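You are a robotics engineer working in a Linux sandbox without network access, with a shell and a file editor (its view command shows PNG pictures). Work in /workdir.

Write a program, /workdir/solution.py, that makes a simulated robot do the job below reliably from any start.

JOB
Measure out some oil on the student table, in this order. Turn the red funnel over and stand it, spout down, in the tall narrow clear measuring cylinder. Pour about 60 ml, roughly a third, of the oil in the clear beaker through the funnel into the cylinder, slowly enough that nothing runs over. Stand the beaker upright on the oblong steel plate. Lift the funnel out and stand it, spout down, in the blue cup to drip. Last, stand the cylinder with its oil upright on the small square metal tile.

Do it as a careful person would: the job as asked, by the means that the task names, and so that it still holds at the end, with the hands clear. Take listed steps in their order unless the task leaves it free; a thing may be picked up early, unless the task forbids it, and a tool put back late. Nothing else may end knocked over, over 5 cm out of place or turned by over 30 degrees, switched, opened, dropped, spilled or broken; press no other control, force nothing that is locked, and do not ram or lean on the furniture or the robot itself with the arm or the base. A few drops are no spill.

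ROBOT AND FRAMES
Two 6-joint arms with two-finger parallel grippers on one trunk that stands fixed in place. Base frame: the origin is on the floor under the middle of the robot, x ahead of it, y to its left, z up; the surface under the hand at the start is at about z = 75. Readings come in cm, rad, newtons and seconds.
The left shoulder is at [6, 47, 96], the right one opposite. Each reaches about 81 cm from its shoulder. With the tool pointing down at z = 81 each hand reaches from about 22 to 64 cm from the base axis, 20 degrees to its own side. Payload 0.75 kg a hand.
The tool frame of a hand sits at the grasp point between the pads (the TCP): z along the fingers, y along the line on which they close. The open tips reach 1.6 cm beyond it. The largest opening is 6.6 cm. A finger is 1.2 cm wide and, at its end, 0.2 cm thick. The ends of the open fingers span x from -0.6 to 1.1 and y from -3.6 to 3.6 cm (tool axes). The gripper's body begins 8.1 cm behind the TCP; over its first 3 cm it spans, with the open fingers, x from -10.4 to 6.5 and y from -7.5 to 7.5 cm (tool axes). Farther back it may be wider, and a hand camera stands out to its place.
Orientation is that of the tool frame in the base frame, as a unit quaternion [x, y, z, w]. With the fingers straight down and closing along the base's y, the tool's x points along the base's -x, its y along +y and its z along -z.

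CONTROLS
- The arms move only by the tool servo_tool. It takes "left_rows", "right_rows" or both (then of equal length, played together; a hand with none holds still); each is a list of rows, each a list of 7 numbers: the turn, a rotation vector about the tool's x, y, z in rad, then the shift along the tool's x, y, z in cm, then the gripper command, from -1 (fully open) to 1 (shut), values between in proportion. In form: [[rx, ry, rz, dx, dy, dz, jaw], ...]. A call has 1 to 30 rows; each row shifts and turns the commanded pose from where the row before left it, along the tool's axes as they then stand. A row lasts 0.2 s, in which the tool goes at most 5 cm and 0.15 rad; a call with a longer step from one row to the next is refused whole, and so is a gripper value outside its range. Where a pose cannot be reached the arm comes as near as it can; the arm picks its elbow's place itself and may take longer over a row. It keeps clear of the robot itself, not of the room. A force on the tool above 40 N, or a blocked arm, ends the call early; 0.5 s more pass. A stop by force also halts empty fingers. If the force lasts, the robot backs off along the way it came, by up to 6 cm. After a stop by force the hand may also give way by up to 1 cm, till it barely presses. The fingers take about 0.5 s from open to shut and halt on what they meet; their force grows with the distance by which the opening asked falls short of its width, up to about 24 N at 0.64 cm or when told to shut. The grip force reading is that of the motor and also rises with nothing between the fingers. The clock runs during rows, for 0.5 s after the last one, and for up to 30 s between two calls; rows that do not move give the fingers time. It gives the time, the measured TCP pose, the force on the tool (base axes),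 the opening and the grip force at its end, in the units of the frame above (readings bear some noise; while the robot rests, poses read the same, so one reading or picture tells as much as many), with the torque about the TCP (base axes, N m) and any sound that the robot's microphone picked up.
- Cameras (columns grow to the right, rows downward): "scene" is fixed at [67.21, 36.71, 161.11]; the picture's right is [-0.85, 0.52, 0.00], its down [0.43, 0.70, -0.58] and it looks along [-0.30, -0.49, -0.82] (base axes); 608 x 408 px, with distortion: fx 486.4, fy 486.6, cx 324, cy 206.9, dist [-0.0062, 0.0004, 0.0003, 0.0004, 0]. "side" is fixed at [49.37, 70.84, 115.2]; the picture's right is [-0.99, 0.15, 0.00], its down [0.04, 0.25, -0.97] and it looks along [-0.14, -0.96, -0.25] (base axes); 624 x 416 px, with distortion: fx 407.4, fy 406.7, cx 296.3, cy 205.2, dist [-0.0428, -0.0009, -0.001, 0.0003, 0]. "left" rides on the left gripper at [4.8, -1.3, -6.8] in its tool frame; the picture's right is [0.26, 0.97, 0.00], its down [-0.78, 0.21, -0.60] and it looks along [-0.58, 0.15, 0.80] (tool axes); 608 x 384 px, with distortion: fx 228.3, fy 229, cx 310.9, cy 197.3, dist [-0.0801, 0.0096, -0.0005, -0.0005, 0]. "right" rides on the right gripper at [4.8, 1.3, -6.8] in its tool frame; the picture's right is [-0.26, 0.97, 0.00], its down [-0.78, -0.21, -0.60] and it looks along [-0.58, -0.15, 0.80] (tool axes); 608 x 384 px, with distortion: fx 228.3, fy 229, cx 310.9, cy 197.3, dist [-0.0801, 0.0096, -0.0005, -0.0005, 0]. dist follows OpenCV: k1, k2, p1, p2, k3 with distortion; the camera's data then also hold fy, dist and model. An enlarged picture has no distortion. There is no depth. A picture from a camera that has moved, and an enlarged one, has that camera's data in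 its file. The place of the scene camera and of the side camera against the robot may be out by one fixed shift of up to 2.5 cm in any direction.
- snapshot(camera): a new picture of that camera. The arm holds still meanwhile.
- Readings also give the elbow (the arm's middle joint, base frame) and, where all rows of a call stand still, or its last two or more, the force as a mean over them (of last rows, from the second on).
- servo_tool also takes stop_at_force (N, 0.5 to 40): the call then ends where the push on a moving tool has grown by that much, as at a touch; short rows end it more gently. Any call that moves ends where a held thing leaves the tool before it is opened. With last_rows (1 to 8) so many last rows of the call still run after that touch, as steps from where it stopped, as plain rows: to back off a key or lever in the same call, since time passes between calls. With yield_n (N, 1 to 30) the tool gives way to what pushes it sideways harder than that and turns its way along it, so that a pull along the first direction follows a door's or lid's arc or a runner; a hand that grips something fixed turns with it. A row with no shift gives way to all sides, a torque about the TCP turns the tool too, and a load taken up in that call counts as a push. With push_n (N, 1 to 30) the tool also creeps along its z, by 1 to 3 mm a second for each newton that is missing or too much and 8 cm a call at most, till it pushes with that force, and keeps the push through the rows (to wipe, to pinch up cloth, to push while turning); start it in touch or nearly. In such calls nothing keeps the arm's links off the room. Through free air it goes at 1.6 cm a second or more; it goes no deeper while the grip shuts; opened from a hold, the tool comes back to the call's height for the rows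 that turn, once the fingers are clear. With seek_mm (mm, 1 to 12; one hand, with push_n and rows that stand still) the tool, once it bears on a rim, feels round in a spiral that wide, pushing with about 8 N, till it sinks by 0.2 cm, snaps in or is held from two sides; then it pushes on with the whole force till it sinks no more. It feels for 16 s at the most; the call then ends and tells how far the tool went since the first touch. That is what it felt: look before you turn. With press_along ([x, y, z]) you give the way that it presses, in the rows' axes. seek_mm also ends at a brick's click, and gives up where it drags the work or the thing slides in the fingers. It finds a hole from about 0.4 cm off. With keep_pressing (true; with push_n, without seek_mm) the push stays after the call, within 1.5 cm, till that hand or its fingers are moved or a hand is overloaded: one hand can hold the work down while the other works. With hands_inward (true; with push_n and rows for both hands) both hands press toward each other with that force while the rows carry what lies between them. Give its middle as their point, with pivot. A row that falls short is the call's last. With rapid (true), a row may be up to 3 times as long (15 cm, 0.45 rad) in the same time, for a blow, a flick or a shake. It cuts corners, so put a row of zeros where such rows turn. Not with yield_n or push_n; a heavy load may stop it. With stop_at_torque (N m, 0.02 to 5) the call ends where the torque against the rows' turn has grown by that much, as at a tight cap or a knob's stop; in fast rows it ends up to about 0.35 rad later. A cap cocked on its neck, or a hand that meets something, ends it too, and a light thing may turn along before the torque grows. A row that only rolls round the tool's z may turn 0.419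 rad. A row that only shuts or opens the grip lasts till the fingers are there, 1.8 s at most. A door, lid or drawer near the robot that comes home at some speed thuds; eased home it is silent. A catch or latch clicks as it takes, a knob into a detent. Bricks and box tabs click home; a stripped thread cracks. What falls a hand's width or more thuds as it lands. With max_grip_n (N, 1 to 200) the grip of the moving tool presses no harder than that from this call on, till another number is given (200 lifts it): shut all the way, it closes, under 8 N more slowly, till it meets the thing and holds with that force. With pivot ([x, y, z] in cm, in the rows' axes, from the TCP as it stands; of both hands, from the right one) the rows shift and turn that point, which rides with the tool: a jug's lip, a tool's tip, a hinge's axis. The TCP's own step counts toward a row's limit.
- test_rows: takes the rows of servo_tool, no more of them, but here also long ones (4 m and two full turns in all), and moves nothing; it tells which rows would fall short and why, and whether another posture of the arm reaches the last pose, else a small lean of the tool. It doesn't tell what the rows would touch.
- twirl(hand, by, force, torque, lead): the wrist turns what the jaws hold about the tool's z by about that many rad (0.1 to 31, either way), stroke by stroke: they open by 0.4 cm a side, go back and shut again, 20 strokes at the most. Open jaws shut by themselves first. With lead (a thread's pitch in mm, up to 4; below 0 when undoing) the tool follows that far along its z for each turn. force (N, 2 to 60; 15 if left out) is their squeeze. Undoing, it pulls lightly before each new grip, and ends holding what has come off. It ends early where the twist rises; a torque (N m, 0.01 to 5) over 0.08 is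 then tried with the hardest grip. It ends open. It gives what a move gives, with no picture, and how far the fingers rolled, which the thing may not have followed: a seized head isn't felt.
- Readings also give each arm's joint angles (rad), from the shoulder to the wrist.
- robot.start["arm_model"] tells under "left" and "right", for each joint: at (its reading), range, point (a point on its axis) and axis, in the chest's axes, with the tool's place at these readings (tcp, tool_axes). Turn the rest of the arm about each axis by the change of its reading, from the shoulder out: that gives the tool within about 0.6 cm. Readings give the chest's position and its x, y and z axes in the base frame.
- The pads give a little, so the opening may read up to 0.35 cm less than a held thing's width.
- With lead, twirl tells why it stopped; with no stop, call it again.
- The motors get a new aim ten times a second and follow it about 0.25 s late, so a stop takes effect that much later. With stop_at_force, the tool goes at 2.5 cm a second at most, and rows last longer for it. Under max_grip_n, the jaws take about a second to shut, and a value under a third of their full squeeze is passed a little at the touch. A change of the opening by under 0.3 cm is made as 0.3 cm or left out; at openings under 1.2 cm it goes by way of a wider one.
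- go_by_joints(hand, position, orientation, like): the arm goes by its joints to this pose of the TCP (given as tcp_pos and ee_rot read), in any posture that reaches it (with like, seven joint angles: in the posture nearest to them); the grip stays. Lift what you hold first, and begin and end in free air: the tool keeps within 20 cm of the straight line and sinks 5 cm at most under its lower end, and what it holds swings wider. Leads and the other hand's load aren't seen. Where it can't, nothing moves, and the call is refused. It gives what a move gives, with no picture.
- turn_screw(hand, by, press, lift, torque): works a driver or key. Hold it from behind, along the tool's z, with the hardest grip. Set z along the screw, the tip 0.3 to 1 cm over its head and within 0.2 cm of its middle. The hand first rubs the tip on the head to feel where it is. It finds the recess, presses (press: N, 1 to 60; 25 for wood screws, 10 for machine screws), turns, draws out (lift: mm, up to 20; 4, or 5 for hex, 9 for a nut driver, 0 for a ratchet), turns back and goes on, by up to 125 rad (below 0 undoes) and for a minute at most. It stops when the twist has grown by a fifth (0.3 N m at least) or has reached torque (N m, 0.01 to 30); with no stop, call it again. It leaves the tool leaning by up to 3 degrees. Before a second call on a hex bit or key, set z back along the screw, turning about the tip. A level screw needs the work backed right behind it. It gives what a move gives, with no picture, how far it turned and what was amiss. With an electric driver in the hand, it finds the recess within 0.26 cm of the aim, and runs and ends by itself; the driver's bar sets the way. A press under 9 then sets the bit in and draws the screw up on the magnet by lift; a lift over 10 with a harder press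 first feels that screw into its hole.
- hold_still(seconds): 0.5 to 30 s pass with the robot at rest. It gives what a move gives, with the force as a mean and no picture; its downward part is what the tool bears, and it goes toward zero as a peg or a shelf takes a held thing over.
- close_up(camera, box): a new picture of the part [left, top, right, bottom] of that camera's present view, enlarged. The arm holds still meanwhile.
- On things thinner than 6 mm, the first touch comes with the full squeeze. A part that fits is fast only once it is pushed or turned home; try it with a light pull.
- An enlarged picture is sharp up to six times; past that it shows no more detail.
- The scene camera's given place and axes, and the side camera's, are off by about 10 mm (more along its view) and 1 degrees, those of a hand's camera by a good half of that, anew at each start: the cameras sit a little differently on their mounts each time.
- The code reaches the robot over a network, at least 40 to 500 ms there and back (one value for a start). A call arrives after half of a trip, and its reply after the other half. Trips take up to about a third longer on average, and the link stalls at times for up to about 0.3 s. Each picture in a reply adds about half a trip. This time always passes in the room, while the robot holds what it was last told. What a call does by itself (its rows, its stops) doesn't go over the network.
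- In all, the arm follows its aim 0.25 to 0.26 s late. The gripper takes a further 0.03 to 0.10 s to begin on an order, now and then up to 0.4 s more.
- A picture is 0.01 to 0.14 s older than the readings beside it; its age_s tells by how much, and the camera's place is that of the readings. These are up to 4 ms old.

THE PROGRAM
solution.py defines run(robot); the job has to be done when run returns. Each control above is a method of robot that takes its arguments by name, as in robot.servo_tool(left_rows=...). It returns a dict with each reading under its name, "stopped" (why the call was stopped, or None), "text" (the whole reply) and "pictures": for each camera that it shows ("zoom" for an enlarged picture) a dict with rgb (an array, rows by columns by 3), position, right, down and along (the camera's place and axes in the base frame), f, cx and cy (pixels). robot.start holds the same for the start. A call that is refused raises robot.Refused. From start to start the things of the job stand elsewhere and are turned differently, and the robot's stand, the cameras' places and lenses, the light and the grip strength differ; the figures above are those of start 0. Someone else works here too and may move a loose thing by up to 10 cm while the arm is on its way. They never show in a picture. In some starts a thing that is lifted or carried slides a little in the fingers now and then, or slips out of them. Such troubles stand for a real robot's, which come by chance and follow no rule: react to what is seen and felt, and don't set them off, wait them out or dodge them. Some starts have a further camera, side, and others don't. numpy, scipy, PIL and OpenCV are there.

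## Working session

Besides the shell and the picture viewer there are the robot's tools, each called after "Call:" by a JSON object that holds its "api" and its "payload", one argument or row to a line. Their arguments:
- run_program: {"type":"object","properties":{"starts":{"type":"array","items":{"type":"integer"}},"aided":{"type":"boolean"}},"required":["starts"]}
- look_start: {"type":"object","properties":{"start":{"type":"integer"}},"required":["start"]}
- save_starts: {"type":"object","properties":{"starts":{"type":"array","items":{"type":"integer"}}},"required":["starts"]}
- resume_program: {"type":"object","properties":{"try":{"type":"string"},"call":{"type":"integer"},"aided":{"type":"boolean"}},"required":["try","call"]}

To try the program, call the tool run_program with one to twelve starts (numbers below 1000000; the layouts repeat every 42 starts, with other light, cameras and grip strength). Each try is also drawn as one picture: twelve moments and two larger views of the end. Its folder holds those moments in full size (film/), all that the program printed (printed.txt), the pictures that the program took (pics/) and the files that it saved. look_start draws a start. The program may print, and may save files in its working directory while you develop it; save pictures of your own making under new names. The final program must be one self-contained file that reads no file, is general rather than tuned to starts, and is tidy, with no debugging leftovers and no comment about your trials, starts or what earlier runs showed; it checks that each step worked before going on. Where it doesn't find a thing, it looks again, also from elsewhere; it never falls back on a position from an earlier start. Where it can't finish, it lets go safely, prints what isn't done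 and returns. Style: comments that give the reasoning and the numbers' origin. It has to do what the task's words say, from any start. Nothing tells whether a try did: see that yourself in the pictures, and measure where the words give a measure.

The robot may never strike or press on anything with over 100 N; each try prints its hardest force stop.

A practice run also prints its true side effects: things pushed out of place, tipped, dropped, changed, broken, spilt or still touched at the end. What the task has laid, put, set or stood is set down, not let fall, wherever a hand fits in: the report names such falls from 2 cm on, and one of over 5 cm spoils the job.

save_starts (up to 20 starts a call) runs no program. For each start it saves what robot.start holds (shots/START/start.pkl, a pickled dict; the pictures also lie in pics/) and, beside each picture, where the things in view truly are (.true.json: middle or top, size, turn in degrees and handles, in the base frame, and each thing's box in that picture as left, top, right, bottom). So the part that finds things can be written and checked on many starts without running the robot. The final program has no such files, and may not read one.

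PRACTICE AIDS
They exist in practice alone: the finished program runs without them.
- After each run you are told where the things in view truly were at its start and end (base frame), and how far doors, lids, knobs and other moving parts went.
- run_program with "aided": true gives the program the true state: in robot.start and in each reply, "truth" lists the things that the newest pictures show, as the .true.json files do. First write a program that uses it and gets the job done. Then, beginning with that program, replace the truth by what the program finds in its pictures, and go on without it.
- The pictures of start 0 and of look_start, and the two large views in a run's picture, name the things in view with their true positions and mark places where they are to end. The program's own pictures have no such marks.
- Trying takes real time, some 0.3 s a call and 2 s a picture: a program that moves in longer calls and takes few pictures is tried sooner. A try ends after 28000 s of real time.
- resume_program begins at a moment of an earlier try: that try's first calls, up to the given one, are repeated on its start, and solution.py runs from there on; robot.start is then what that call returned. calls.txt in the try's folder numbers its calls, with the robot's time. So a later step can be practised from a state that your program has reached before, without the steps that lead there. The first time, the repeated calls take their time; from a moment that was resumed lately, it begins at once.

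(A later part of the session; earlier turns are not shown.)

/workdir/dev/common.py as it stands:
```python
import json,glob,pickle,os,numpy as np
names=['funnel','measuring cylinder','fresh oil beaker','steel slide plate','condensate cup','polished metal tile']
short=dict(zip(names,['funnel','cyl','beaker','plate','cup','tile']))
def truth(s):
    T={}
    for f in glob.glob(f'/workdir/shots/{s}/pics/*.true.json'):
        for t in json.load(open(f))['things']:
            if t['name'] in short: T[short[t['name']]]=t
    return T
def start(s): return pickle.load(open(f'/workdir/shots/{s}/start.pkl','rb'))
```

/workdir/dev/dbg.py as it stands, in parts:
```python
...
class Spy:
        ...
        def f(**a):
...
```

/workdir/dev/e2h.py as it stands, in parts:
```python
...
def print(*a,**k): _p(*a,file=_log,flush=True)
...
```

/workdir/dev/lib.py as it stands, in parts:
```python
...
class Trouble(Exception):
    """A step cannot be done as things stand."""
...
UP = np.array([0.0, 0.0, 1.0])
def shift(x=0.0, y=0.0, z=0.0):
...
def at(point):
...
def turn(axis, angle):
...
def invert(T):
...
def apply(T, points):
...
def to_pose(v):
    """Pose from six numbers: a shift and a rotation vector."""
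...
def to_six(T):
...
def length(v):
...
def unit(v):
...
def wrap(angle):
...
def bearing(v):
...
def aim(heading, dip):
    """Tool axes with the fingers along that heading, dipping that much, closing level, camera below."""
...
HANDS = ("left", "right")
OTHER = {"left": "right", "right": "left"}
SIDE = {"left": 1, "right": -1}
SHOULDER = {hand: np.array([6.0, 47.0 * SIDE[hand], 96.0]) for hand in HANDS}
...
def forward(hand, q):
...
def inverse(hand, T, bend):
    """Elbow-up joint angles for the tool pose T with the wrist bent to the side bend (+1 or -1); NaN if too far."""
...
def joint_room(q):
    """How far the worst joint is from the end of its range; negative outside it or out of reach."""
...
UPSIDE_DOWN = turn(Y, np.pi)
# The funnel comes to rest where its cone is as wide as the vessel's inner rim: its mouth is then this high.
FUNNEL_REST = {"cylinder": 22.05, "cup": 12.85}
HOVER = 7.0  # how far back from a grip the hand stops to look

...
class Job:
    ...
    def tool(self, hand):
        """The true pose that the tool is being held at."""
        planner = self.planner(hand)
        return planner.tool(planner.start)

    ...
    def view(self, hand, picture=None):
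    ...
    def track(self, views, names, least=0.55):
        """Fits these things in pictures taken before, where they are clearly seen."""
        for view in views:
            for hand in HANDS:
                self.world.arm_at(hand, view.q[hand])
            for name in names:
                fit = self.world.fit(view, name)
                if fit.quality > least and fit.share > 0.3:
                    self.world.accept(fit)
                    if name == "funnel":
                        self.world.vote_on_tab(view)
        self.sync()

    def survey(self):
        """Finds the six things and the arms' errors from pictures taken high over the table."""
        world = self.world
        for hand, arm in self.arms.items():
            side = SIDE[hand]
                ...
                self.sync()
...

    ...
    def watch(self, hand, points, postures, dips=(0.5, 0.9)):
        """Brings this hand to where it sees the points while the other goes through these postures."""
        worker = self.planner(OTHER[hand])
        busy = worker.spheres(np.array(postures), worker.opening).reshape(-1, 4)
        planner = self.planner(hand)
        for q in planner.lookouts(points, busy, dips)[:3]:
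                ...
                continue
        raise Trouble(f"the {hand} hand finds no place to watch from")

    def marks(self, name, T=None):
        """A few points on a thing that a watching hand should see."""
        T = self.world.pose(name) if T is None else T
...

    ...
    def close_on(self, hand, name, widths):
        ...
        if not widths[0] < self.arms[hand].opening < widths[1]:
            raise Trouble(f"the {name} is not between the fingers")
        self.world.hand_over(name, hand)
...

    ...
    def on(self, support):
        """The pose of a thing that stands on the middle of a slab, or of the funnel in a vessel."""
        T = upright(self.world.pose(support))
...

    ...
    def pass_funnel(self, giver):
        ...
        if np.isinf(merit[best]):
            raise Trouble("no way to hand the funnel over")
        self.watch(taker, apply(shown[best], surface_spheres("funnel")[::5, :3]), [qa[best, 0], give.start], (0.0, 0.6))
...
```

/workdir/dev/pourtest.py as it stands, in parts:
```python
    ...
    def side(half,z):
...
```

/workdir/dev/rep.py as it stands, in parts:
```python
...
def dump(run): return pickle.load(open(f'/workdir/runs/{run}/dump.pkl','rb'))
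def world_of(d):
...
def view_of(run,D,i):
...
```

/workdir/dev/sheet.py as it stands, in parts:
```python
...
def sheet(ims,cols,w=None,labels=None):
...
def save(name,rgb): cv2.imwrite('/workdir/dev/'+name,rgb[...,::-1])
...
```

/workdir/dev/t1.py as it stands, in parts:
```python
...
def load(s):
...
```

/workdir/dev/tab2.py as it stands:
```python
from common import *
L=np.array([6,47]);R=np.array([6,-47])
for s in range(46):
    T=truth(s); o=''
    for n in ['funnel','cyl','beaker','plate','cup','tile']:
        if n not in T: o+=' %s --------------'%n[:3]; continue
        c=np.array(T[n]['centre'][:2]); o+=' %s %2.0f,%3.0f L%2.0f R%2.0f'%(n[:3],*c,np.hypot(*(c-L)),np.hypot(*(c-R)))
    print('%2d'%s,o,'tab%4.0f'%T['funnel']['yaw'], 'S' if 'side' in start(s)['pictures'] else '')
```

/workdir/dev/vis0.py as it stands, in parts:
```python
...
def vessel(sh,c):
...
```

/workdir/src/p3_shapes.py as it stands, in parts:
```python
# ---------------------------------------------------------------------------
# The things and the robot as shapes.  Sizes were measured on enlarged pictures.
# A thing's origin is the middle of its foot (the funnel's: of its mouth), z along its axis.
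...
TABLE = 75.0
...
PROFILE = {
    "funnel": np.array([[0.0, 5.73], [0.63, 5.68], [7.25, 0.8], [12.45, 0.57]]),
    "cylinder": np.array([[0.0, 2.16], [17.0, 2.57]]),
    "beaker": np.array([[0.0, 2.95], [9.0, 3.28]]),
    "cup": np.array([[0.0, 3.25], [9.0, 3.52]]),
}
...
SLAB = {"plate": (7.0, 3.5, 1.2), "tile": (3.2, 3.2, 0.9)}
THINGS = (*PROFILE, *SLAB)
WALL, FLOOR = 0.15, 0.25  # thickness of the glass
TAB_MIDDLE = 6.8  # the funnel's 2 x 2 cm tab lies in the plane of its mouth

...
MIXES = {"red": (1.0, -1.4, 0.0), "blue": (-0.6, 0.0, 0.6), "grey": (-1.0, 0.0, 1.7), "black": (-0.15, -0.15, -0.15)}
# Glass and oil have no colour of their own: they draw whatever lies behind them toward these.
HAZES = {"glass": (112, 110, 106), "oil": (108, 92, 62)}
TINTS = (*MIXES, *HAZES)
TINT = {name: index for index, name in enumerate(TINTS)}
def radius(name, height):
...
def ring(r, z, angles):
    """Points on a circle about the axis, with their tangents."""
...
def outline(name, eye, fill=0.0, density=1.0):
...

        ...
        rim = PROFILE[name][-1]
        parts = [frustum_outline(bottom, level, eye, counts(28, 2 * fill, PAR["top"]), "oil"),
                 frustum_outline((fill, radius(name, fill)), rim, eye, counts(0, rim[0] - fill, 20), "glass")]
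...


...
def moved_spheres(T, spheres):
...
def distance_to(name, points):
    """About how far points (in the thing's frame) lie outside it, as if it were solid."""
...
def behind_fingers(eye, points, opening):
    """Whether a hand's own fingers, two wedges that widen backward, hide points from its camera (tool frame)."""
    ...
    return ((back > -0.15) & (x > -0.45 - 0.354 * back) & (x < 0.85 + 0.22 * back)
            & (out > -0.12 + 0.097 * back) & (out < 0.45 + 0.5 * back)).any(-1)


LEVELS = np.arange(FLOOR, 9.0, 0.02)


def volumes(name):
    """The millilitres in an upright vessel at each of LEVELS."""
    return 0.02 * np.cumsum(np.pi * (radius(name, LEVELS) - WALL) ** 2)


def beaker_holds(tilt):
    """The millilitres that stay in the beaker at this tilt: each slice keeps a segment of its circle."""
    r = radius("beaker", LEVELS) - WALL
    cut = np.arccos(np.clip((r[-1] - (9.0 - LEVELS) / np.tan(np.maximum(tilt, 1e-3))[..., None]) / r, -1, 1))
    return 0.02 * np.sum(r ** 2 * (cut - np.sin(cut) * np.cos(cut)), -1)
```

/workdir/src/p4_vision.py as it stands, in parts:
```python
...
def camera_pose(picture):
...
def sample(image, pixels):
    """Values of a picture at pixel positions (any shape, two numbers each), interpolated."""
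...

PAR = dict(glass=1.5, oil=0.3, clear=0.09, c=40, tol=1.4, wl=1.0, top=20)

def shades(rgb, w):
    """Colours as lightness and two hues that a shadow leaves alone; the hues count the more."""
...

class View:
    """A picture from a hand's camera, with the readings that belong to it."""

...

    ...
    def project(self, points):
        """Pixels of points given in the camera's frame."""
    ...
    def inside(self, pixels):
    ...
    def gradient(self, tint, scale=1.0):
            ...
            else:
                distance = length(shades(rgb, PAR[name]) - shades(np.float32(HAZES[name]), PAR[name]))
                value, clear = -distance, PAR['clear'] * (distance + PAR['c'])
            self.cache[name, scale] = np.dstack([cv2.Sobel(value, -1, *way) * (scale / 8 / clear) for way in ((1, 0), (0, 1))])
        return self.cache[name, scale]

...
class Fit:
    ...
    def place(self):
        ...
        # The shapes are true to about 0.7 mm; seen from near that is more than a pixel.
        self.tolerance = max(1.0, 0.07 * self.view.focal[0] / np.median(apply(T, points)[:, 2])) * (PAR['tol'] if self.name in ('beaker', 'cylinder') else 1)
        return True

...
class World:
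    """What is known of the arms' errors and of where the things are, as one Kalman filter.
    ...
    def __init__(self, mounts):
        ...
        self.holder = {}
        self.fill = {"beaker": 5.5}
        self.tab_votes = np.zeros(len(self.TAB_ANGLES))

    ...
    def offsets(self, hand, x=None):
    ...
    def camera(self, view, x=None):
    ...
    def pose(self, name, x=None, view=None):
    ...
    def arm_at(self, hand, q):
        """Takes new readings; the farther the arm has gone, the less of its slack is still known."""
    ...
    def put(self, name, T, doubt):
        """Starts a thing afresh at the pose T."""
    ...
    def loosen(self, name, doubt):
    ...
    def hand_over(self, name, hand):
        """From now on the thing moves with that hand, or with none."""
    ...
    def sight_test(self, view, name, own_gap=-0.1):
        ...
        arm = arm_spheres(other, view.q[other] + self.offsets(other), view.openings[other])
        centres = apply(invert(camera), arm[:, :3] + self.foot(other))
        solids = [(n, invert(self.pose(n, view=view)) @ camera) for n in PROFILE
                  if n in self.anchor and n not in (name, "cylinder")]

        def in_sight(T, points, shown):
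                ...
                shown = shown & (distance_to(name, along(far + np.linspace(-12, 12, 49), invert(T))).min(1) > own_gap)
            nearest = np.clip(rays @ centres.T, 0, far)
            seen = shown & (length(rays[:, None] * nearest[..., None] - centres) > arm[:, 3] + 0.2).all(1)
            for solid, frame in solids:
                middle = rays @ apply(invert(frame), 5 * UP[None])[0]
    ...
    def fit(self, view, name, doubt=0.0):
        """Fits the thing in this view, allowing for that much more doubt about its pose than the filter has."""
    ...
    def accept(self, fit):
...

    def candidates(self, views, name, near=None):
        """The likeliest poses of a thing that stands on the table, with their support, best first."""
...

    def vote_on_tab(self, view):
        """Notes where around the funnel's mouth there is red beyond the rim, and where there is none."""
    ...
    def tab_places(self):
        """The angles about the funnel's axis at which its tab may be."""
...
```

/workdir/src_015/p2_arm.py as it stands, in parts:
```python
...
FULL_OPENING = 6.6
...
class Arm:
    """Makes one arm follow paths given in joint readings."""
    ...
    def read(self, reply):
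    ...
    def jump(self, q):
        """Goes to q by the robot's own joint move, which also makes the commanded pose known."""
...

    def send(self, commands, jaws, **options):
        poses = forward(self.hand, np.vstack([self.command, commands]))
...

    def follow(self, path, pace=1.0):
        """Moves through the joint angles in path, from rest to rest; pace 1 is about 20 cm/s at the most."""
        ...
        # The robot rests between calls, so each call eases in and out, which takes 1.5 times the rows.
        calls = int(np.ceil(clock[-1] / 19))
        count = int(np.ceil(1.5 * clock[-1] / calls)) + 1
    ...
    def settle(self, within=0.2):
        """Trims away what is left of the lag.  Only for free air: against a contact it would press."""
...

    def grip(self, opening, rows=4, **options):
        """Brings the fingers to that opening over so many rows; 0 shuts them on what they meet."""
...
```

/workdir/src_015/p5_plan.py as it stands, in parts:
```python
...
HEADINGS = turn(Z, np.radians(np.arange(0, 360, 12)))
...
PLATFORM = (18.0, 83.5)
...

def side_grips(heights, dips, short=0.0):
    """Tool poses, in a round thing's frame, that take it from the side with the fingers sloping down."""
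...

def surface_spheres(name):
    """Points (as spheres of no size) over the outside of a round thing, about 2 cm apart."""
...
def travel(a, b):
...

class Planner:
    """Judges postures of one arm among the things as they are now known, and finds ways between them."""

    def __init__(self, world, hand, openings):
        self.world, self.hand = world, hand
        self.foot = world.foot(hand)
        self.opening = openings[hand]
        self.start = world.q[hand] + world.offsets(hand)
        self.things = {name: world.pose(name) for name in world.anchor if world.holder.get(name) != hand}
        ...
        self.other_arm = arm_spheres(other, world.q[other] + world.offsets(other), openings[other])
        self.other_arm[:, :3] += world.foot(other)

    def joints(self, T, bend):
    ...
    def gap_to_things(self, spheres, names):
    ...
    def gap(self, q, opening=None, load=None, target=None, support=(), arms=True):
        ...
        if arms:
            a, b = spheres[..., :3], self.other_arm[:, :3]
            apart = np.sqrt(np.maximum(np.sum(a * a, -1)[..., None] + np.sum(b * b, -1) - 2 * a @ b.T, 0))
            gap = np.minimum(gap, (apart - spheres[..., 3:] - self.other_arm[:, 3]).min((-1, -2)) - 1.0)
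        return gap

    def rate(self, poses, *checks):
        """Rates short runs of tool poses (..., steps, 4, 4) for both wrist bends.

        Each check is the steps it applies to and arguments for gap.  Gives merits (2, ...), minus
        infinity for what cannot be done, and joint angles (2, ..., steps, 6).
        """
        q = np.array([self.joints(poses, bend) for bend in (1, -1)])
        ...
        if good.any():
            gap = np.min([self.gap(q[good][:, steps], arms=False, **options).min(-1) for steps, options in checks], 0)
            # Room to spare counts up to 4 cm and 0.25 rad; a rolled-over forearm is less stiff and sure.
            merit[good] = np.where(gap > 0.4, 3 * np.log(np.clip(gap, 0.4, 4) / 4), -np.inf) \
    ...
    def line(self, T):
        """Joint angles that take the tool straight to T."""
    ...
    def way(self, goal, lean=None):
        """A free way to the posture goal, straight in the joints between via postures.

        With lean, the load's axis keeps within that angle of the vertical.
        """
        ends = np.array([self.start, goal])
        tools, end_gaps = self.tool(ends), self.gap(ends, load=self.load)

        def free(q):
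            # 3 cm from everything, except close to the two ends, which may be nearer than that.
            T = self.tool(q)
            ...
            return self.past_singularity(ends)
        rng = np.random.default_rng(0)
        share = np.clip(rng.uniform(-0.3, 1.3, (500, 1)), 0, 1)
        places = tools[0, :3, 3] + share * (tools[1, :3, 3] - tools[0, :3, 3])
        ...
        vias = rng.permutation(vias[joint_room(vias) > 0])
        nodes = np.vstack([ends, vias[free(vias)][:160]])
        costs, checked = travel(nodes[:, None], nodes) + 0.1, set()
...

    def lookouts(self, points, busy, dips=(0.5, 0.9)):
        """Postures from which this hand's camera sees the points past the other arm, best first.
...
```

```bash
cd /workdir/dev; cat > l1.py <<'E'
from rep import *
def oil_level(empty, view, T, dbg=False):
    eye = invert(T)[:3, 3]
    heights, angles = np.arange(FLOOR, 12.0, 0.05)[:, None], bearing(eye) + np.linspace(-1.1, 1.1, 31)
    front = ring(radius("cylinder", heights) - WALL, heights, angles)[0]
    rays = front - eye
    back = heights - 2 * rays[..., 2] * np.sum(front[..., :2] * rays[..., :2], -1) / np.sum(rays[..., :2] ** 2, -1)
    pixels = view.project(apply(T, front))
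    a,b=(np.log(cv2.GaussianBlur(v.rgb,(0,0),2.0)+20) for v in (view,empty))
    change=a-b; change-=np.median(change[::4,::4],(0,1))
    change = length(sample(change, pixels)); raw=change
    seen=view.inside(pixels)
    change = (np.minimum(change, 0.35) - 0.1)*seen
    out=[]
    for level in LEVELS[::2]:
        s=0
        for part in ((heights<level)&seen,(heights>=level)&(back<level)&seen): s+=max(change[part].sum(),0)**2/(part.sum()+30)
        out.append(s)
    out=np.array(out)
    return LEVELS[::2][out.argmax()],out.max(),raw
ims=[];lab=[]
for s in (201,204,205,206,208,212):
    run=f'015_start{s}'; D=dump(run)
    z=[i for i,d in enumerate(D) if not np.any(d[1]['distortion'])]
    w=world_of(D[z[0]][2]); e=view_of(run,D,z[0]); T=invert(w.camera(e))@w.pose('cylinder'); f=w.fit(e,'cylinder',0.3*World.STANDING); print(s,f.quality,f.change,'eye',invert(T)[:3,3]); T=f.guess@to_pose(f.change)
    for i in z[1:]:
        v=view_of(run,D,i); l,sc,raw=oil_level(e,v,T); print('  ',i,'%.2f %.1f ml %.0f'%(l,sc,np.interp(l,LEVELS,volumes('cylinder'))),end='')
        if s in(201,204):
            im=v.rgb.astype(np.uint8)
            for p in v.project(apply(T,ring(radius('cylinder',l)-WALL,l,np.arange(24)*np.pi/12)[0])): cv2.circle(im,tuple(p.round().astype(int).tolist()),1,(0,255,0),-1)
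            ims.append(im[:300,180:420]); lab.append(f'{s} {i} {l:.2f}')
    print()
save('s1.png',sheet(ims,6,240,lab))
E
python l1.py; python tab2.py | head -42 | sed 's/tab.*//' | cut -c1-140
```

```text
201 0.8571428571428571 [-0.11  0.05 -0.    0.   -0.   -0.01] eye [ 12.21 -26.2   31.04]
   40 0.25 0.0 ml 0   41 0.25 0.0 ml 0   42 1.17 58.5 ml 12   43 3.25 131.4 ml 40   44 5.21 200.9 ml 67   45 7.25 271.7 ml 97   46 7.13 264.7 ml 96
204 0.7843137254901961 [ 0.02 -0.12 -0.01  0.    0.   -0.  ] eye [-16.4  -48.71  41.12]
   40 0.25 0.0 ml 0   41 0.25 6.3 ml 0   42 0.33 46.9 ml 1   43 2.05 158.1 ml 24   44 2.17 163.1 ml 25   45 4.01 231.3 ml 50   46 4.29 241.4 ml 54   47 4.13 233.6 ml 52   48 4.69 256.0 ml 60   49 4.65 251.3 ml 59
205 0.6923076923076923 [ 0.18  0.09 -0.01 -0.   -0.    0.  ] eye [-46.76  -8.45  41.56]
   40 0.25 0.0 ml 0   41 0.25 0.0 ml 0
206 0.7307692307692307 [ 0.29  0.25  0.   -0.   -0.   -0.  ] eye [-47.02  -7.53  41.57]
   40 0.25 0.0 ml 0   41 0.25 0.0 ml 0   42 0.25 0.0 ml 0
208 0.6862745098039216 [ 0.1   0.18 -0.01 -0.   -0.   -0.  ] eye [-23.44 -41.68  41.39]
   40 0.25 0.0 ml 0   41 0.25 0.0 ml 0
212 0.5192307692307693 [ 0.09  0.22  0.   -0.   -0.   -0.  ] eye [-44.85 -18.71  41.51]
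   40 0.25 0.0 ml 0   41 0.25 0.0 ml 0
 0  fun 41,-24 L79 R42 cyl 52, -8 L72 R60 bea 28, 15 L39 R66 pla 57, 12 L62 R78 cup 58,-18 L84 R60 til 38, -5 L61 R53 
 1  fun 34,-10 L64 R46 cyl 47,  2 L61 R64 bea 43, 14 L50 R71 pla 62, 24 L61 R90 cup 50,-11 L73 R57 til 31, 16 L40 R68 
 2  fun 30, -2 L54 R51 cyl 44, -6 L65 R56 bea 40, 27 L39 R81 pla 59, 29 L56 R92 cup 56,  8 L64 R74 til 29, 23 L33 R73 
 3  fun 32, -6 L59 R49 cyl 54, -6 L71 R64 bea 46, 24 L47 R82 pla 61, 14 L64 R82 cup 64, -4 L77 R72 til 35,  8 L49 R62 
 4  fun 42,-21 L77 R45 cyl 51, -1 L66 R65 bea 39, 10 L50 R65 pla 57, 16 L60 R80 cup 59,-19 L85 R60 til 31, -5 L58 R49 
 5  fun 40,-18 L73 R44 cyl 37, -4 L60 R53 bea 32, 23 L35 R75 pla 47, 13 L53 R73 cup 55, -7 L72 R63 til 31, 14 L41 R66 
 6  fun 41, -7 L65 R53 cyl 29, -1 L53 R52 bea 41, 32 L38 R86 pla 59, 20 L60 R86 cup 57,  1 L69 R70 til 29, 16 L39 R67 
 7  fun 40, -8 L65 R51 cyl 51,  2 L64 R66 bea 49, 24 L49 R83 pla 64, 24 L62 R92 cup 57, -8 L75 R64 til 34, 14 L43 R67 
 8  fun 33, -8 L61 R48 cyl 47,  1 L62 R63 bea 49, 11 L56 R72 pla 52, 22 L52 R83 cup 60,  5 L69 R75 til 37,  8 L50 R63 
 9  fun 44,-12 L70 R52 cyl 56,-12 L77 R61 bea 52,  2 L65 R67 pla 54, 24 L53 R86 cup 56,-20 L84 R57 til 25,  4 L47 R55 
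10  fun 38,-18 L72 R44 cyl 42,  4 L57 R62 bea 44, 16 L50 R73 pla 52, 27 L50 R87 cup 53,-13 L76 R58 til 26,  8 L44 R58 
11  fun 49,-16 L76 R53 cyl 36,-17 L71 R42 bea 46,  6 L57 R66 pla 58, 20 L59 R85 cup 63,-18 L86 R64 til 33, -8 L62 R47 
12  fun 36,-13 L67 R45 cyl 55, 11 L61 R76 bea 47, 25 L47 R83 pla 67, 16 L68 R88 cup 64, -5 L78 R72 til 38,  8 L50 R64 
13  fun 43, -4 L63 R57 cyl 38, 11 L48 R66 bea 35, 28 L34 R81 pla 59, 20 L60 R86 cup 56,  2 L67 R70 til 25, 15 L37 R65 
14  fun 38,-10 L66 R49 cyl 60,  1 L71 R72 bea 56, 12 L61 R78 pla 60, 24 L59 R90 cup 65, -7 L80 R71 til 38,  3 L54 R59 
15  fun 41,-21 L76 R44 cyl 46,  6 L57 R66 bea 37, 17 L43 R71 pla 58,  3 L68 R73 cup 65,-13 L84 R68 til 45, -5 L65 R58 
16  fun 43,-24 L80 R44 cyl 62, -8 L79 R68 bea 54,  9 L61 R73 pla 69, 18 L70 R90 cup 74,-18 L94 R73 til 42, -7 L65 R53 
17  fun 34, -7 L61 R49 cyl 43,  8 L54 R66 bea 48, 32 L45 R89 pla 66, 24 L64 R93 cup 50,-11 L72 R57 til 30, 16 L39 R68 
18  fun 36,-13 L67 R45 cyl 53, -0 L67 R66 bea 39, 12 L49 R68 pla 48, 26 L47 R84 cup 64,-13 L83 R68 til 30, 12 L42 R64 
19  fun 36,-14 L68 R45 cyl 46, -2 L63 R60 bea 30, 13 L41 R65 pla 53, 28 L50 R89 cup 54,-13 L76 R58 til 30,  4 L50 R56 
20  fun 36, -9 L63 R48 cyl 57,  7 L65 R74 bea 30, 23 L34 R74 pla 56, 30 L53 R92 cup 51,-10 L73 R58 til 42, 17 L47 R74 
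21  fun 40,-19 L74 R44 cyl 39, 17 L45 R72 bea 28, 28 L29 R78 pla 62, 14 L65 R83 cup 54,  0 L67 R67 til 34,  1 L54 R56 
22  fun 34, -9 L63 R47 cyl 38, 11 L48 R67 bea 32, 25 L34 R77 pla 61, 29 L58 R94 cup 55,  6 L64 R72 til 29, 16 L39 R67 
23  fun 48,-25 L83 R47 cyl 57, 10 L63 R77 bea 45, 20 L48 R78 pla 67, 26 L64 R95 cup 70,-25 L96 R68 til 56,  0 L68 R69 
24  fun 37,-15 L69 R44 cyl 40,  1 L58 R59 bea 54, 16 L57 R79 pla 58, 31 L54 R93 cup 53, -6 L71 R62 til 26, 11 L41 R61 
25  fun 38,-12 L67 R47 cyl 51,-10 L72 R58 bea 43, 24 L43 R80 pla 57, 19 L58 R83 cup 60,  2 L70 R73 til 33,  7 L48 R61 
26  fun 32, -6 L60 R48 cyl 47,  3 L60 R65 bea 50, 24 L50 R83 pla 62, 37 L57 R101 cup 60,  3 L70 R74 til 30,  9 L45 R61 
27  fun 35, -5 L60 R51 cyl 47, -0 L63 R62 bea 49, 13 L55 R74 pla 69, 30 L66 R100 cup 64,  2 L73 R77 til 31, 10 L45 R62 
28  fun 36,-14 L69 R44 cyl 52,  8 L60 R72 bea 36, 27 L36 R80 pla 60, 19 L61 R86 cup 54, -6 L71 R63 til 39, 12 L48 R68 
29  fun 35,-13 L67 R45 cyl 49, 24 L49 R83 bea 40, 29 L38 R83 pla 58, 22 L58 R86 cup 53, -5 L70 R63 til 39,  8 L51 R64 
30  fun 36,-15 L69 R44 cyl 44,  2 L59 R62 bea 31, 21 L36 R72 pla 58, 25 L56 R89 cup 60,  2 L71 R73 til 30,  3 L50 R55 
31  fun 38,-12 L67 R47 cyl 45,  6 L57 R66 bea 34, 18 L40 R71 pla 67, 16 L68 R88 cup 64,-18 L87 R65 til 33,  3 L51 R57 
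32  fun 34,-11 L65 R46 cyl 51, -1 L66 R64 bea 34, 19 L40 R72 pla 58, 20 L59 R85 cup 59,-14 L81 R63 til 31,  8 L46 R61 
33  fun 50,-12 L74 R56 cyl 32,  7 L47 R60 bea 44, 29 L42 R85 pla 58, 16 L61 R82 cup 52,  5 L62 R70 til 40, 18 L45 R73 
34  fun 41,-21 L77 R43 cyl 43, -8 L67 R54 bea 34,  4 L51 R58 pla 54, 19 L55 R81 cup 62, -6 L77 R69 til 31, -7 L60 R47 
35  fun 38,-18 L73 R43 cyl 44,  3 L58 R62 bea 28, 12 L41 R63 pla 52, 16 L56 R78 cup 62,  0 L73 R73 til 29, -1 L53 R51 
36  fun 41,-19 L74 R45 cyl 45, -6 L66 R57 bea 36, 18 L42 R71 pla 57, 12 L62 R78 cup 56, -9 L75 R63 til 30,  3 L50 R56 
37  fun 37,-10 L65 R48 cyl 45,  8 L55 R67 bea 46, 19 L49 R77 pla 58, 19 L59 R84 cup 53, -6 L71 R62 til 36,  4 L52 R60 
38  fun 30, -4 L56 R49 cyl 42,  3 L57 R61 bea 43, 28 L41 R84 pla 57, 30 L54 R93 cup 61, 12 L66 R80 til 43, 18 L47 R75 
39  fun 38,-16 L71 R44 cyl 52, 11 L59 R74 bea 36, 33 L33 R86 pla 58, 26 L56 R89 cup 56, -9 L75 R63 til 27, 10 L43 R60 
40  fun 36,-12 L66 R46 cyl 48,  9 L57 R70 bea 47, 18 L50 R77 pla 60, 20 L60 R86 cup 52,-12 L75 R58 til 32,  9 L46 R62 
41  fun 53,-20 L82 R54 cyl 42, -7 L65 R53 bea 40,  6 L54 R63 pla 56, 20 L57 R83 cup 55,  0 L68 R68 til 26,  4 L48 R55 
```

View /workdir/dev/s1.png

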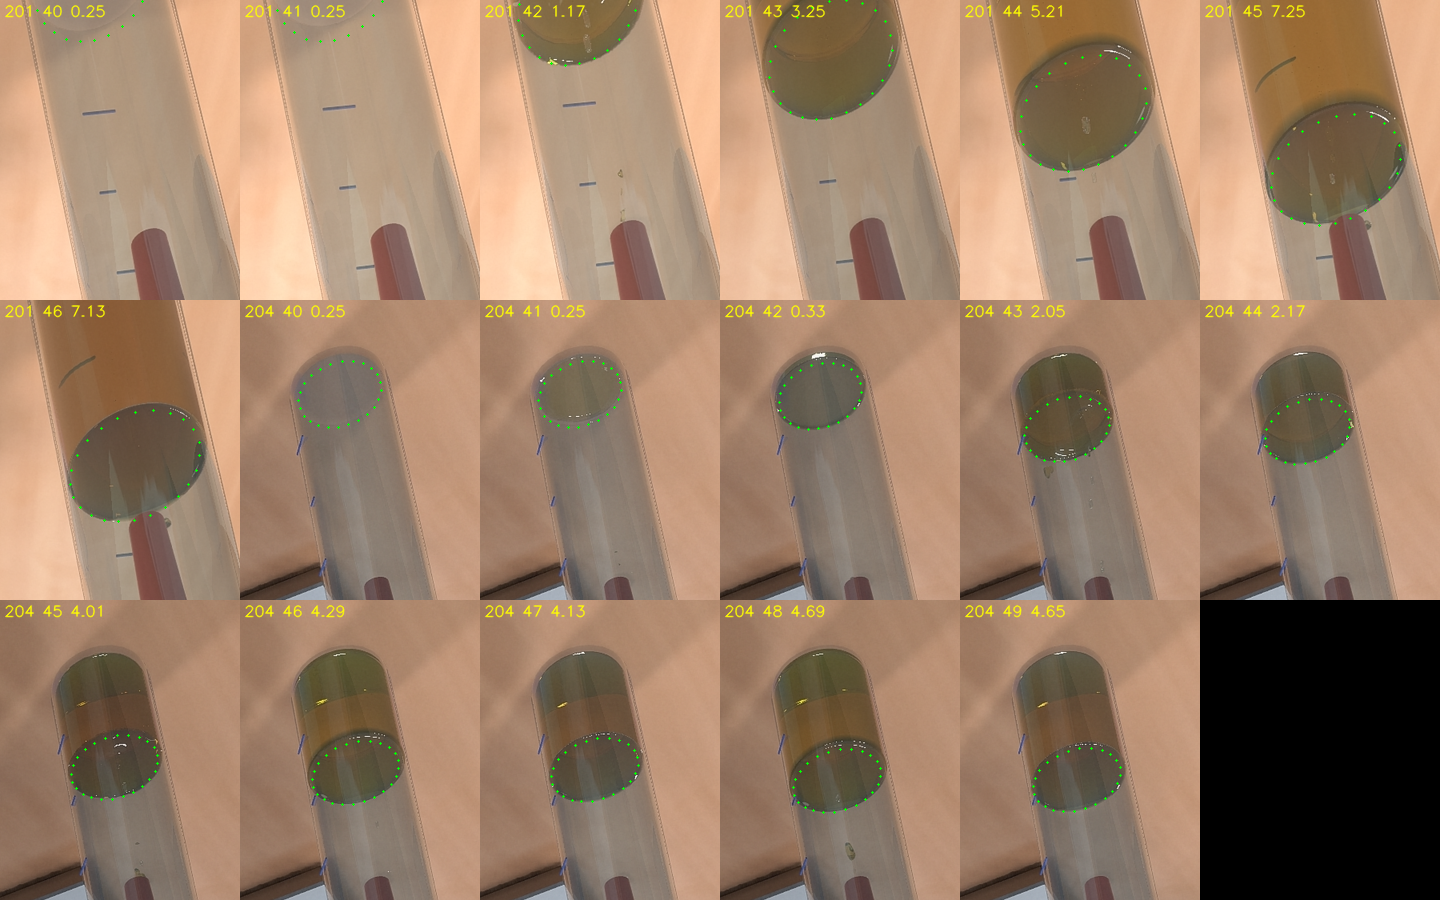

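```bash
cd /workdir; python - <<'E'
def sub(f,a,b):
    s=open(f).read(); assert s.count(a)==1,(f,a,s.count(a)); open(f,'w').write(s.replace(a,b))
def between(f,a,b,new):
    s=open(f).read(); i=s.index(a); j=len(s) if b is None else s.index(b,i); open(f,'w').write(s[:i]+new+s[j:])
# ---- arm
between('src/p2_arm.py','    def send(','    def follow(','''    def send(self, commands, jaw):
        """Plays joint commands as rows, with these jaw values."""
        commands = np.column_stack([np.vstack([self.command, commands]), np.append(self.jaw, jaw + 0 * commands[:, 0])])
        while True:
            poses = forward(self.hand, commands[:, :6])
            steps = to_six(invert(poses[:-1]) @ poses[1:])
            long = np.flatnonzero((length(steps[:, :3]) > 4.9) | (length(steps[:, 3:]) > 0.147))
            if not len(long):
                break
            commands = np.insert(commands, long + 1, (commands[long] + commands[long + 1]) / 2, 0)
        rows = np.column_stack([steps[:, 3:], steps[:, :3], commands[1:, 6]])
        for part in np.array_split(np.arange(len(rows)), np.ceil(len(rows) / 30)):
            reply = self.robot.servo_tool(**{self.hand + "_rows": rows[part].tolist()})
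            self.read(reply)
            self.command, self.jaw = commands[part[-1] + 1, :6], rows[part[-1], 6]
            if reply["stopped"] or np.abs(self.q - self.command).max() > 0.2:
                self.jump(self.q)
                raise Trouble(f"the {self.hand} arm was stopped ({reply['stopped'] or 'it fell short'})")

''')
sub('src/p2_arm.py','calls = int(np.ceil(clock[-1] / 19))','calls = int(np.ceil(clock[-1] / 18))')
sub('src/p2_arm.py','def grip(self, opening, rows=4, **options):','def grip(self, opening, rows):')
sub('src/p2_arm.py','jaws, **options)','jaws)')
# ---- shapes
sub('src/p3_shapes.py','''# Glass and oil have no colour of their own: they draw whatever lies behind them toward these.
HAZES = {"glass": (112, 110, 106), "oil": (108, 92, 62)}
''','''# Glass and oil draw whatever lies behind them toward a colour, as measured across their edges.
# With it goes the weight of hue against lightness: glass mostly pales the wood, oil darkens it.
HAZES = {"glass": ((112, 110, 106), 1.5), "oil": ((108, 92, 62), 0.3)}
''')
sub('src/p3_shapes.py','PAR["top"]','20')
sub('src/p3_shapes.py','''            & (out > -0.12 + 0.097 * back) & (out < 0.45 + 0.5 * back)).any(-1)

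''','''            & (out > -0.12 + 0.097 * back) & (out < 0.45 + 0.5 * back)).any(-1)


def behind_spheres(points, eyes, spheres):
    """Whether spheres hide each of the points from each of the eyes."""
    rays, centres = eyes[..., None, :] - points, spheres[:, :3] - points[:, None]
    along = np.einsum("...pi,psi->...ps", unit(rays), centres)
    nearest = np.clip(along, 0, length(rays)[..., None])
    return (np.sum(centres ** 2, -1) - 2 * along * nearest + nearest ** 2 < spheres[:, 3] ** 2).any(-1)


def gap_between(a, b):
    """The least distance between the spheres b and each set of spheres in the stack a."""
    squares = np.sum(a[..., :3] ** 2, -1)[..., None] + np.sum(b[:, :3] ** 2, -1) - 2 * a[..., :3] @ b[:, :3].T
    return (np.sqrt(np.maximum(squares, 0)) - a[..., 3:] - b[:, 3]).min((-1, -2))

''')
# ---- vision
between('src/p4_vision.py','PAR = dict','class View:','''def shades(rgb, weight):
    """Colours as their lightness and, with this weight, two hues that a shadow leaves alone."""
    light = rgb.mean(-1, keepdims=True)
    return np.concatenate([light, rgb @ np.float32([[1, 0.5], [0, -1], [-1, 0.5]]) * (130 * weight / (light + 20))], -1)


''')
sub('src/p4_vision.py','''                distance = length(shades(rgb, PAR[name]) - shades(np.float32(HAZES[name]), PAR[name]))
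                value, clear = -distance, PAR['clear'] * (distance + PAR['c'])
''','''                # Glass halves the distance to its colour, so an edge is judged by that distance.
                colour, weight = HAZES[name]
                distance = length(shades(rgb, weight) - shades(np.float32(colour), weight))
                value, clear = -distance, 2 * self.CLEAR_EDGE * (distance + 40)
''')
sub('src/p4_vision.py',''' * (PAR['tol'] if self.name in ('beaker', 'cylinder') else 1)
''','''
        if self.name in GLASSES:  # their edges are soft and double
            self.tolerance *= 1.4
''')
sub('src/p3_shapes.py','THINGS = (*PROFILE, *SLAB)\n','THINGS = (*PROFILE, *SLAB)\nGLASSES = ("cylinder", "beaker")\n')
sub('src/p3_shapes.py','''TAB_MIDDLE = 6.8''','''# The funnel comes to rest where its cone is as wide as the vessel's inner rim: its mouth is then this high.
FUNNEL_REST = {"cylinder": 22.05, "cup": 12.85}
TAB_MIDDLE = 6.8''')
sub('src/p4_vision.py','''        centres = apply(invert(camera), arm[:, :3] + self.foot(other))
''','''        arm = moved_spheres(invert(camera) @ at(self.foot(other)), arm + [0, 0, 0, 0.2])
''')
sub('src/p4_vision.py','''            nearest = np.clip(rays @ centres.T, 0, far)
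            seen = shown & (length(rays[:, None] * nearest[..., None] - centres) > arm[:, 3] + 0.2).all(1)
''','''            seen = shown & ~behind_spheres(points, np.zeros(3), arm)
''')
sub('src/p4_vision.py','self.fill = {"beaker": 5.5}','self.fill = {"beaker": 6.0, "cylinder": 0.0}  # the height of the oil')
between('src/p4_vision.py','    def candidates(','    def vote_on_tab','''    def candidates(self, views, name, fallen=False):
        """The likeliest resting poses of a thing, with their support, best first; fallen: the funnel on its side."""
        places = shift(*np.mgrid[20:82:1.0, -42:46:1.0].reshape(2, -1), TABLE)  # all that the arms can reach
        free = np.ones(len(places), bool)
        for other in set(self.anchor) - set(self.holder) - {name}:
            distance = distance_to(other, apply(invert(self.pose(other)), places[:, :3, 3]))
            if (other in SLAB) == (name in SLAB):
                free &= distance > 2
            elif other in SLAB:
                places[distance < 0.1, 2, 3] += SLAB[other][2]
        # On its side the funnel rests on its rim and its tip, with its axis 22.5 degrees off level.
        rest = shift(z=5.29) @ turn(Y, np.radians(112.5)) if fallen else np.eye(4)
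        yaws = np.arange(0, 360, 15) if fallen else {"plate": np.arange(0, 180, 12), "tile": np.arange(0, 90, 15)}.get(name, [0])
        places, turns = places[free], turn(Z, np.radians(yaws))
        support = np.array([self.support(views, name, places @ T @ rest, 2.2, 0.35) for T in turns])
        poses, support = places @ turns[support.argmax(0)], support.max(0)
        steps = np.arange(-0.75, 0.8, 0.25)
        nudges = np.array([shift(dx, dy) @ turn(Z, yaw) @ rest for dx in steps for dy in steps
                           for yaw in (steps / 6 if len(yaws) > 1 else [0.0])])
        found = []
        for _ in range(4):
            best = poses[support.argmax()]
            support[length(poses[:, :3, 3] - best[:3, 3]) < 3] = -1
            fine = self.support(views, name, best @ nudges, 1.0, 1.0)
            found.append((fine.max(), best @ nudges[fine.argmax()]))
        return sorted(found, key=lambda candidate: -candidate[0])

    def gauge_beaker(self, views):
        """Finds how high the oil stands in the beaker, to a few millimetres."""
        def support(fill):
            self.fill["beaker"] = fill
            return self.support(views, "beaker", self.pose("beaker")[None], 1.0, 1.0)[0]
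        self.fill["beaker"] = max(np.arange(4.5, 7.8, 0.25), key=support)

''')
between('src/p4_vision.py','def oil_level',None,'''def oil_level(before, view, T, known):
    """The height of the oil in the cylinder, from what has changed since the picture before, when it was known.

    T is the cylinder's pose in the camera's frame.  Seen from above, a level splits the cylinder's
    picture into the oil's side, the oil's top and unchanged glass; the best split is the level.
    """
    eye = invert(T)[:3, 3]
    heights, angles = np.arange(FLOOR, 14.0, 0.05)[:, None], bearing(eye) + np.linspace(-1.1, 1.1, 31)
    front = ring(radius("cylinder", heights) - WALL, heights, angles)[0]
    rays = front - eye
    # A ray that enters the round wall leaves it again after a chord, at this height.
    back = heights - 2 * rays[..., 2] * np.sum(front[..., :2] * rays[..., :2], -1) / np.sum(rays[..., :2] ** 2, -1)
    pixels = view.project(apply(T, front))
    change = np.log(cv2.GaussianBlur(view.rgb + 20, (0, 0), 2) / cv2.GaussianBlur(before.rgb + 20, (0, 0), 2))
    change -= np.median(change[::4, ::4], (0, 1))  # the exposure differs from picture to picture
    # Grain and moving shadows change a colour's logarithm by under 0.1, oil by 0.35 and more.
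    change = np.minimum(length(sample(change, pixels)), 0.35) - 0.1
    seen = view.inside(pixels) & ((back > known) | (known <= FLOOR))

    def score(level):
        parts = seen & (heights < level), seen & (heights >= level) & (back < level)
        return sum(max(change[part].sum(), 0) ** 2 / (part.sum() + 30) for part in parts)
    level = max(LEVELS[LEVELS >= known], key=score, default=known)
    return level if score(level) > 2 else known
''')
# ---- planning
between('src/p5_plan.py','def side_grips','def surface_spheres','''class Grips:
    """The ways to hold a round thing from one side: tool poses in its frame, and how much each is disliked.

    opening is that of the fingers as they come, widths what they may read once shut, and level the
    last part of their way in, which is level instead of along the fingers.
    """

    def __init__(self, poses, penalties, opening, widths, level=0.0):
        self.poses, self.penalties = np.array(poses), np.array(penalties)
        self.opening, self.widths, self.level = opening, widths, level

    def backed(self, T, distance):
        """The tool pose that far out of the grip T."""
        level = min(distance, self.level)
        return at(-level * unit(T[..., :3, 2] * [1, 1, 0])) @ T @ shift(z=level - distance)


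def side_grips(heights, dips, best_dip, short=0.0, **sizes):
    """Grips from the side with the fingers sloping down."""
    pairs = list(itertools.product(heights, dips))
    return Grips([shift(z=height) @ aim(0.0, dip) @ shift(z=-short) for height, dip in pairs],
                 [2 * abs(dip - best_dip) for _, dip in pairs], **sizes)


def rim_grips(slants, **sizes):
    """Grips that pinch the funnel's wall just inside the rim, one finger in and one out."""
    # Pinched there, the wall lies 30.5 degrees off the axis.  A slant in its plane gives more reach.
    wall = shift(5.47, 0, 0.6) @ turn(Y, -np.radians(30.5)) @ turn(Z, np.pi / 2)
    pairs = list(itertools.product(slants, (0, np.pi)))
    return Grips([wall @ turn(Y, slant) @ shift(z=0.4) @ turn(Z, flip) for slant, flip in pairs],
                 [4 * slant ** 2 for slant, _ in pairs], **sizes)


BY_SPOUT = side_grips([10.0], [0.25, 0.4, 0.55, 0.7, 0.85], 0.45, 0.5, opening=4.0, widths=(0.7, 2.4))
BY_RIM = rim_grips([-0.95, -0.7, -0.35, 0.0, 0.35, 0.7, 0.95], opening=2.6, widths=(0.1, 1.2))
# The beaker's top is as wide as the open hand and would wedge in it, so it is held near its foot.
BY_FOOT = side_grips([2.7], [0.5, 0.6, 0.7, 0.8], 0.5, opening=FULL_OPENING, widths=(5.6, 6.55), level=3.0)
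BY_WAIST = side_grips([9.0, 12.0], [0.15, 0.3, 0.45, 0.6, 0.75], 0.4, opening=FULL_OPENING, widths=(4.0, 5.5))


''')
sub('src/p5_plan.py','''            a, b = spheres[..., :3], self.other_arm[:, :3]
            apart = np.sqrt(np.maximum(np.sum(a * a, -1)[..., None] + np.sum(b * b, -1) - 2 * a @ b.T, 0))
            gap = np.minimum(gap, (apart - spheres[..., 3:] - self.other_arm[:, 3]).min((-1, -2)) - 1.0)
''','''            gap = np.minimum(gap, gap_between(spheres, self.other_arm) - 1.0)
''')
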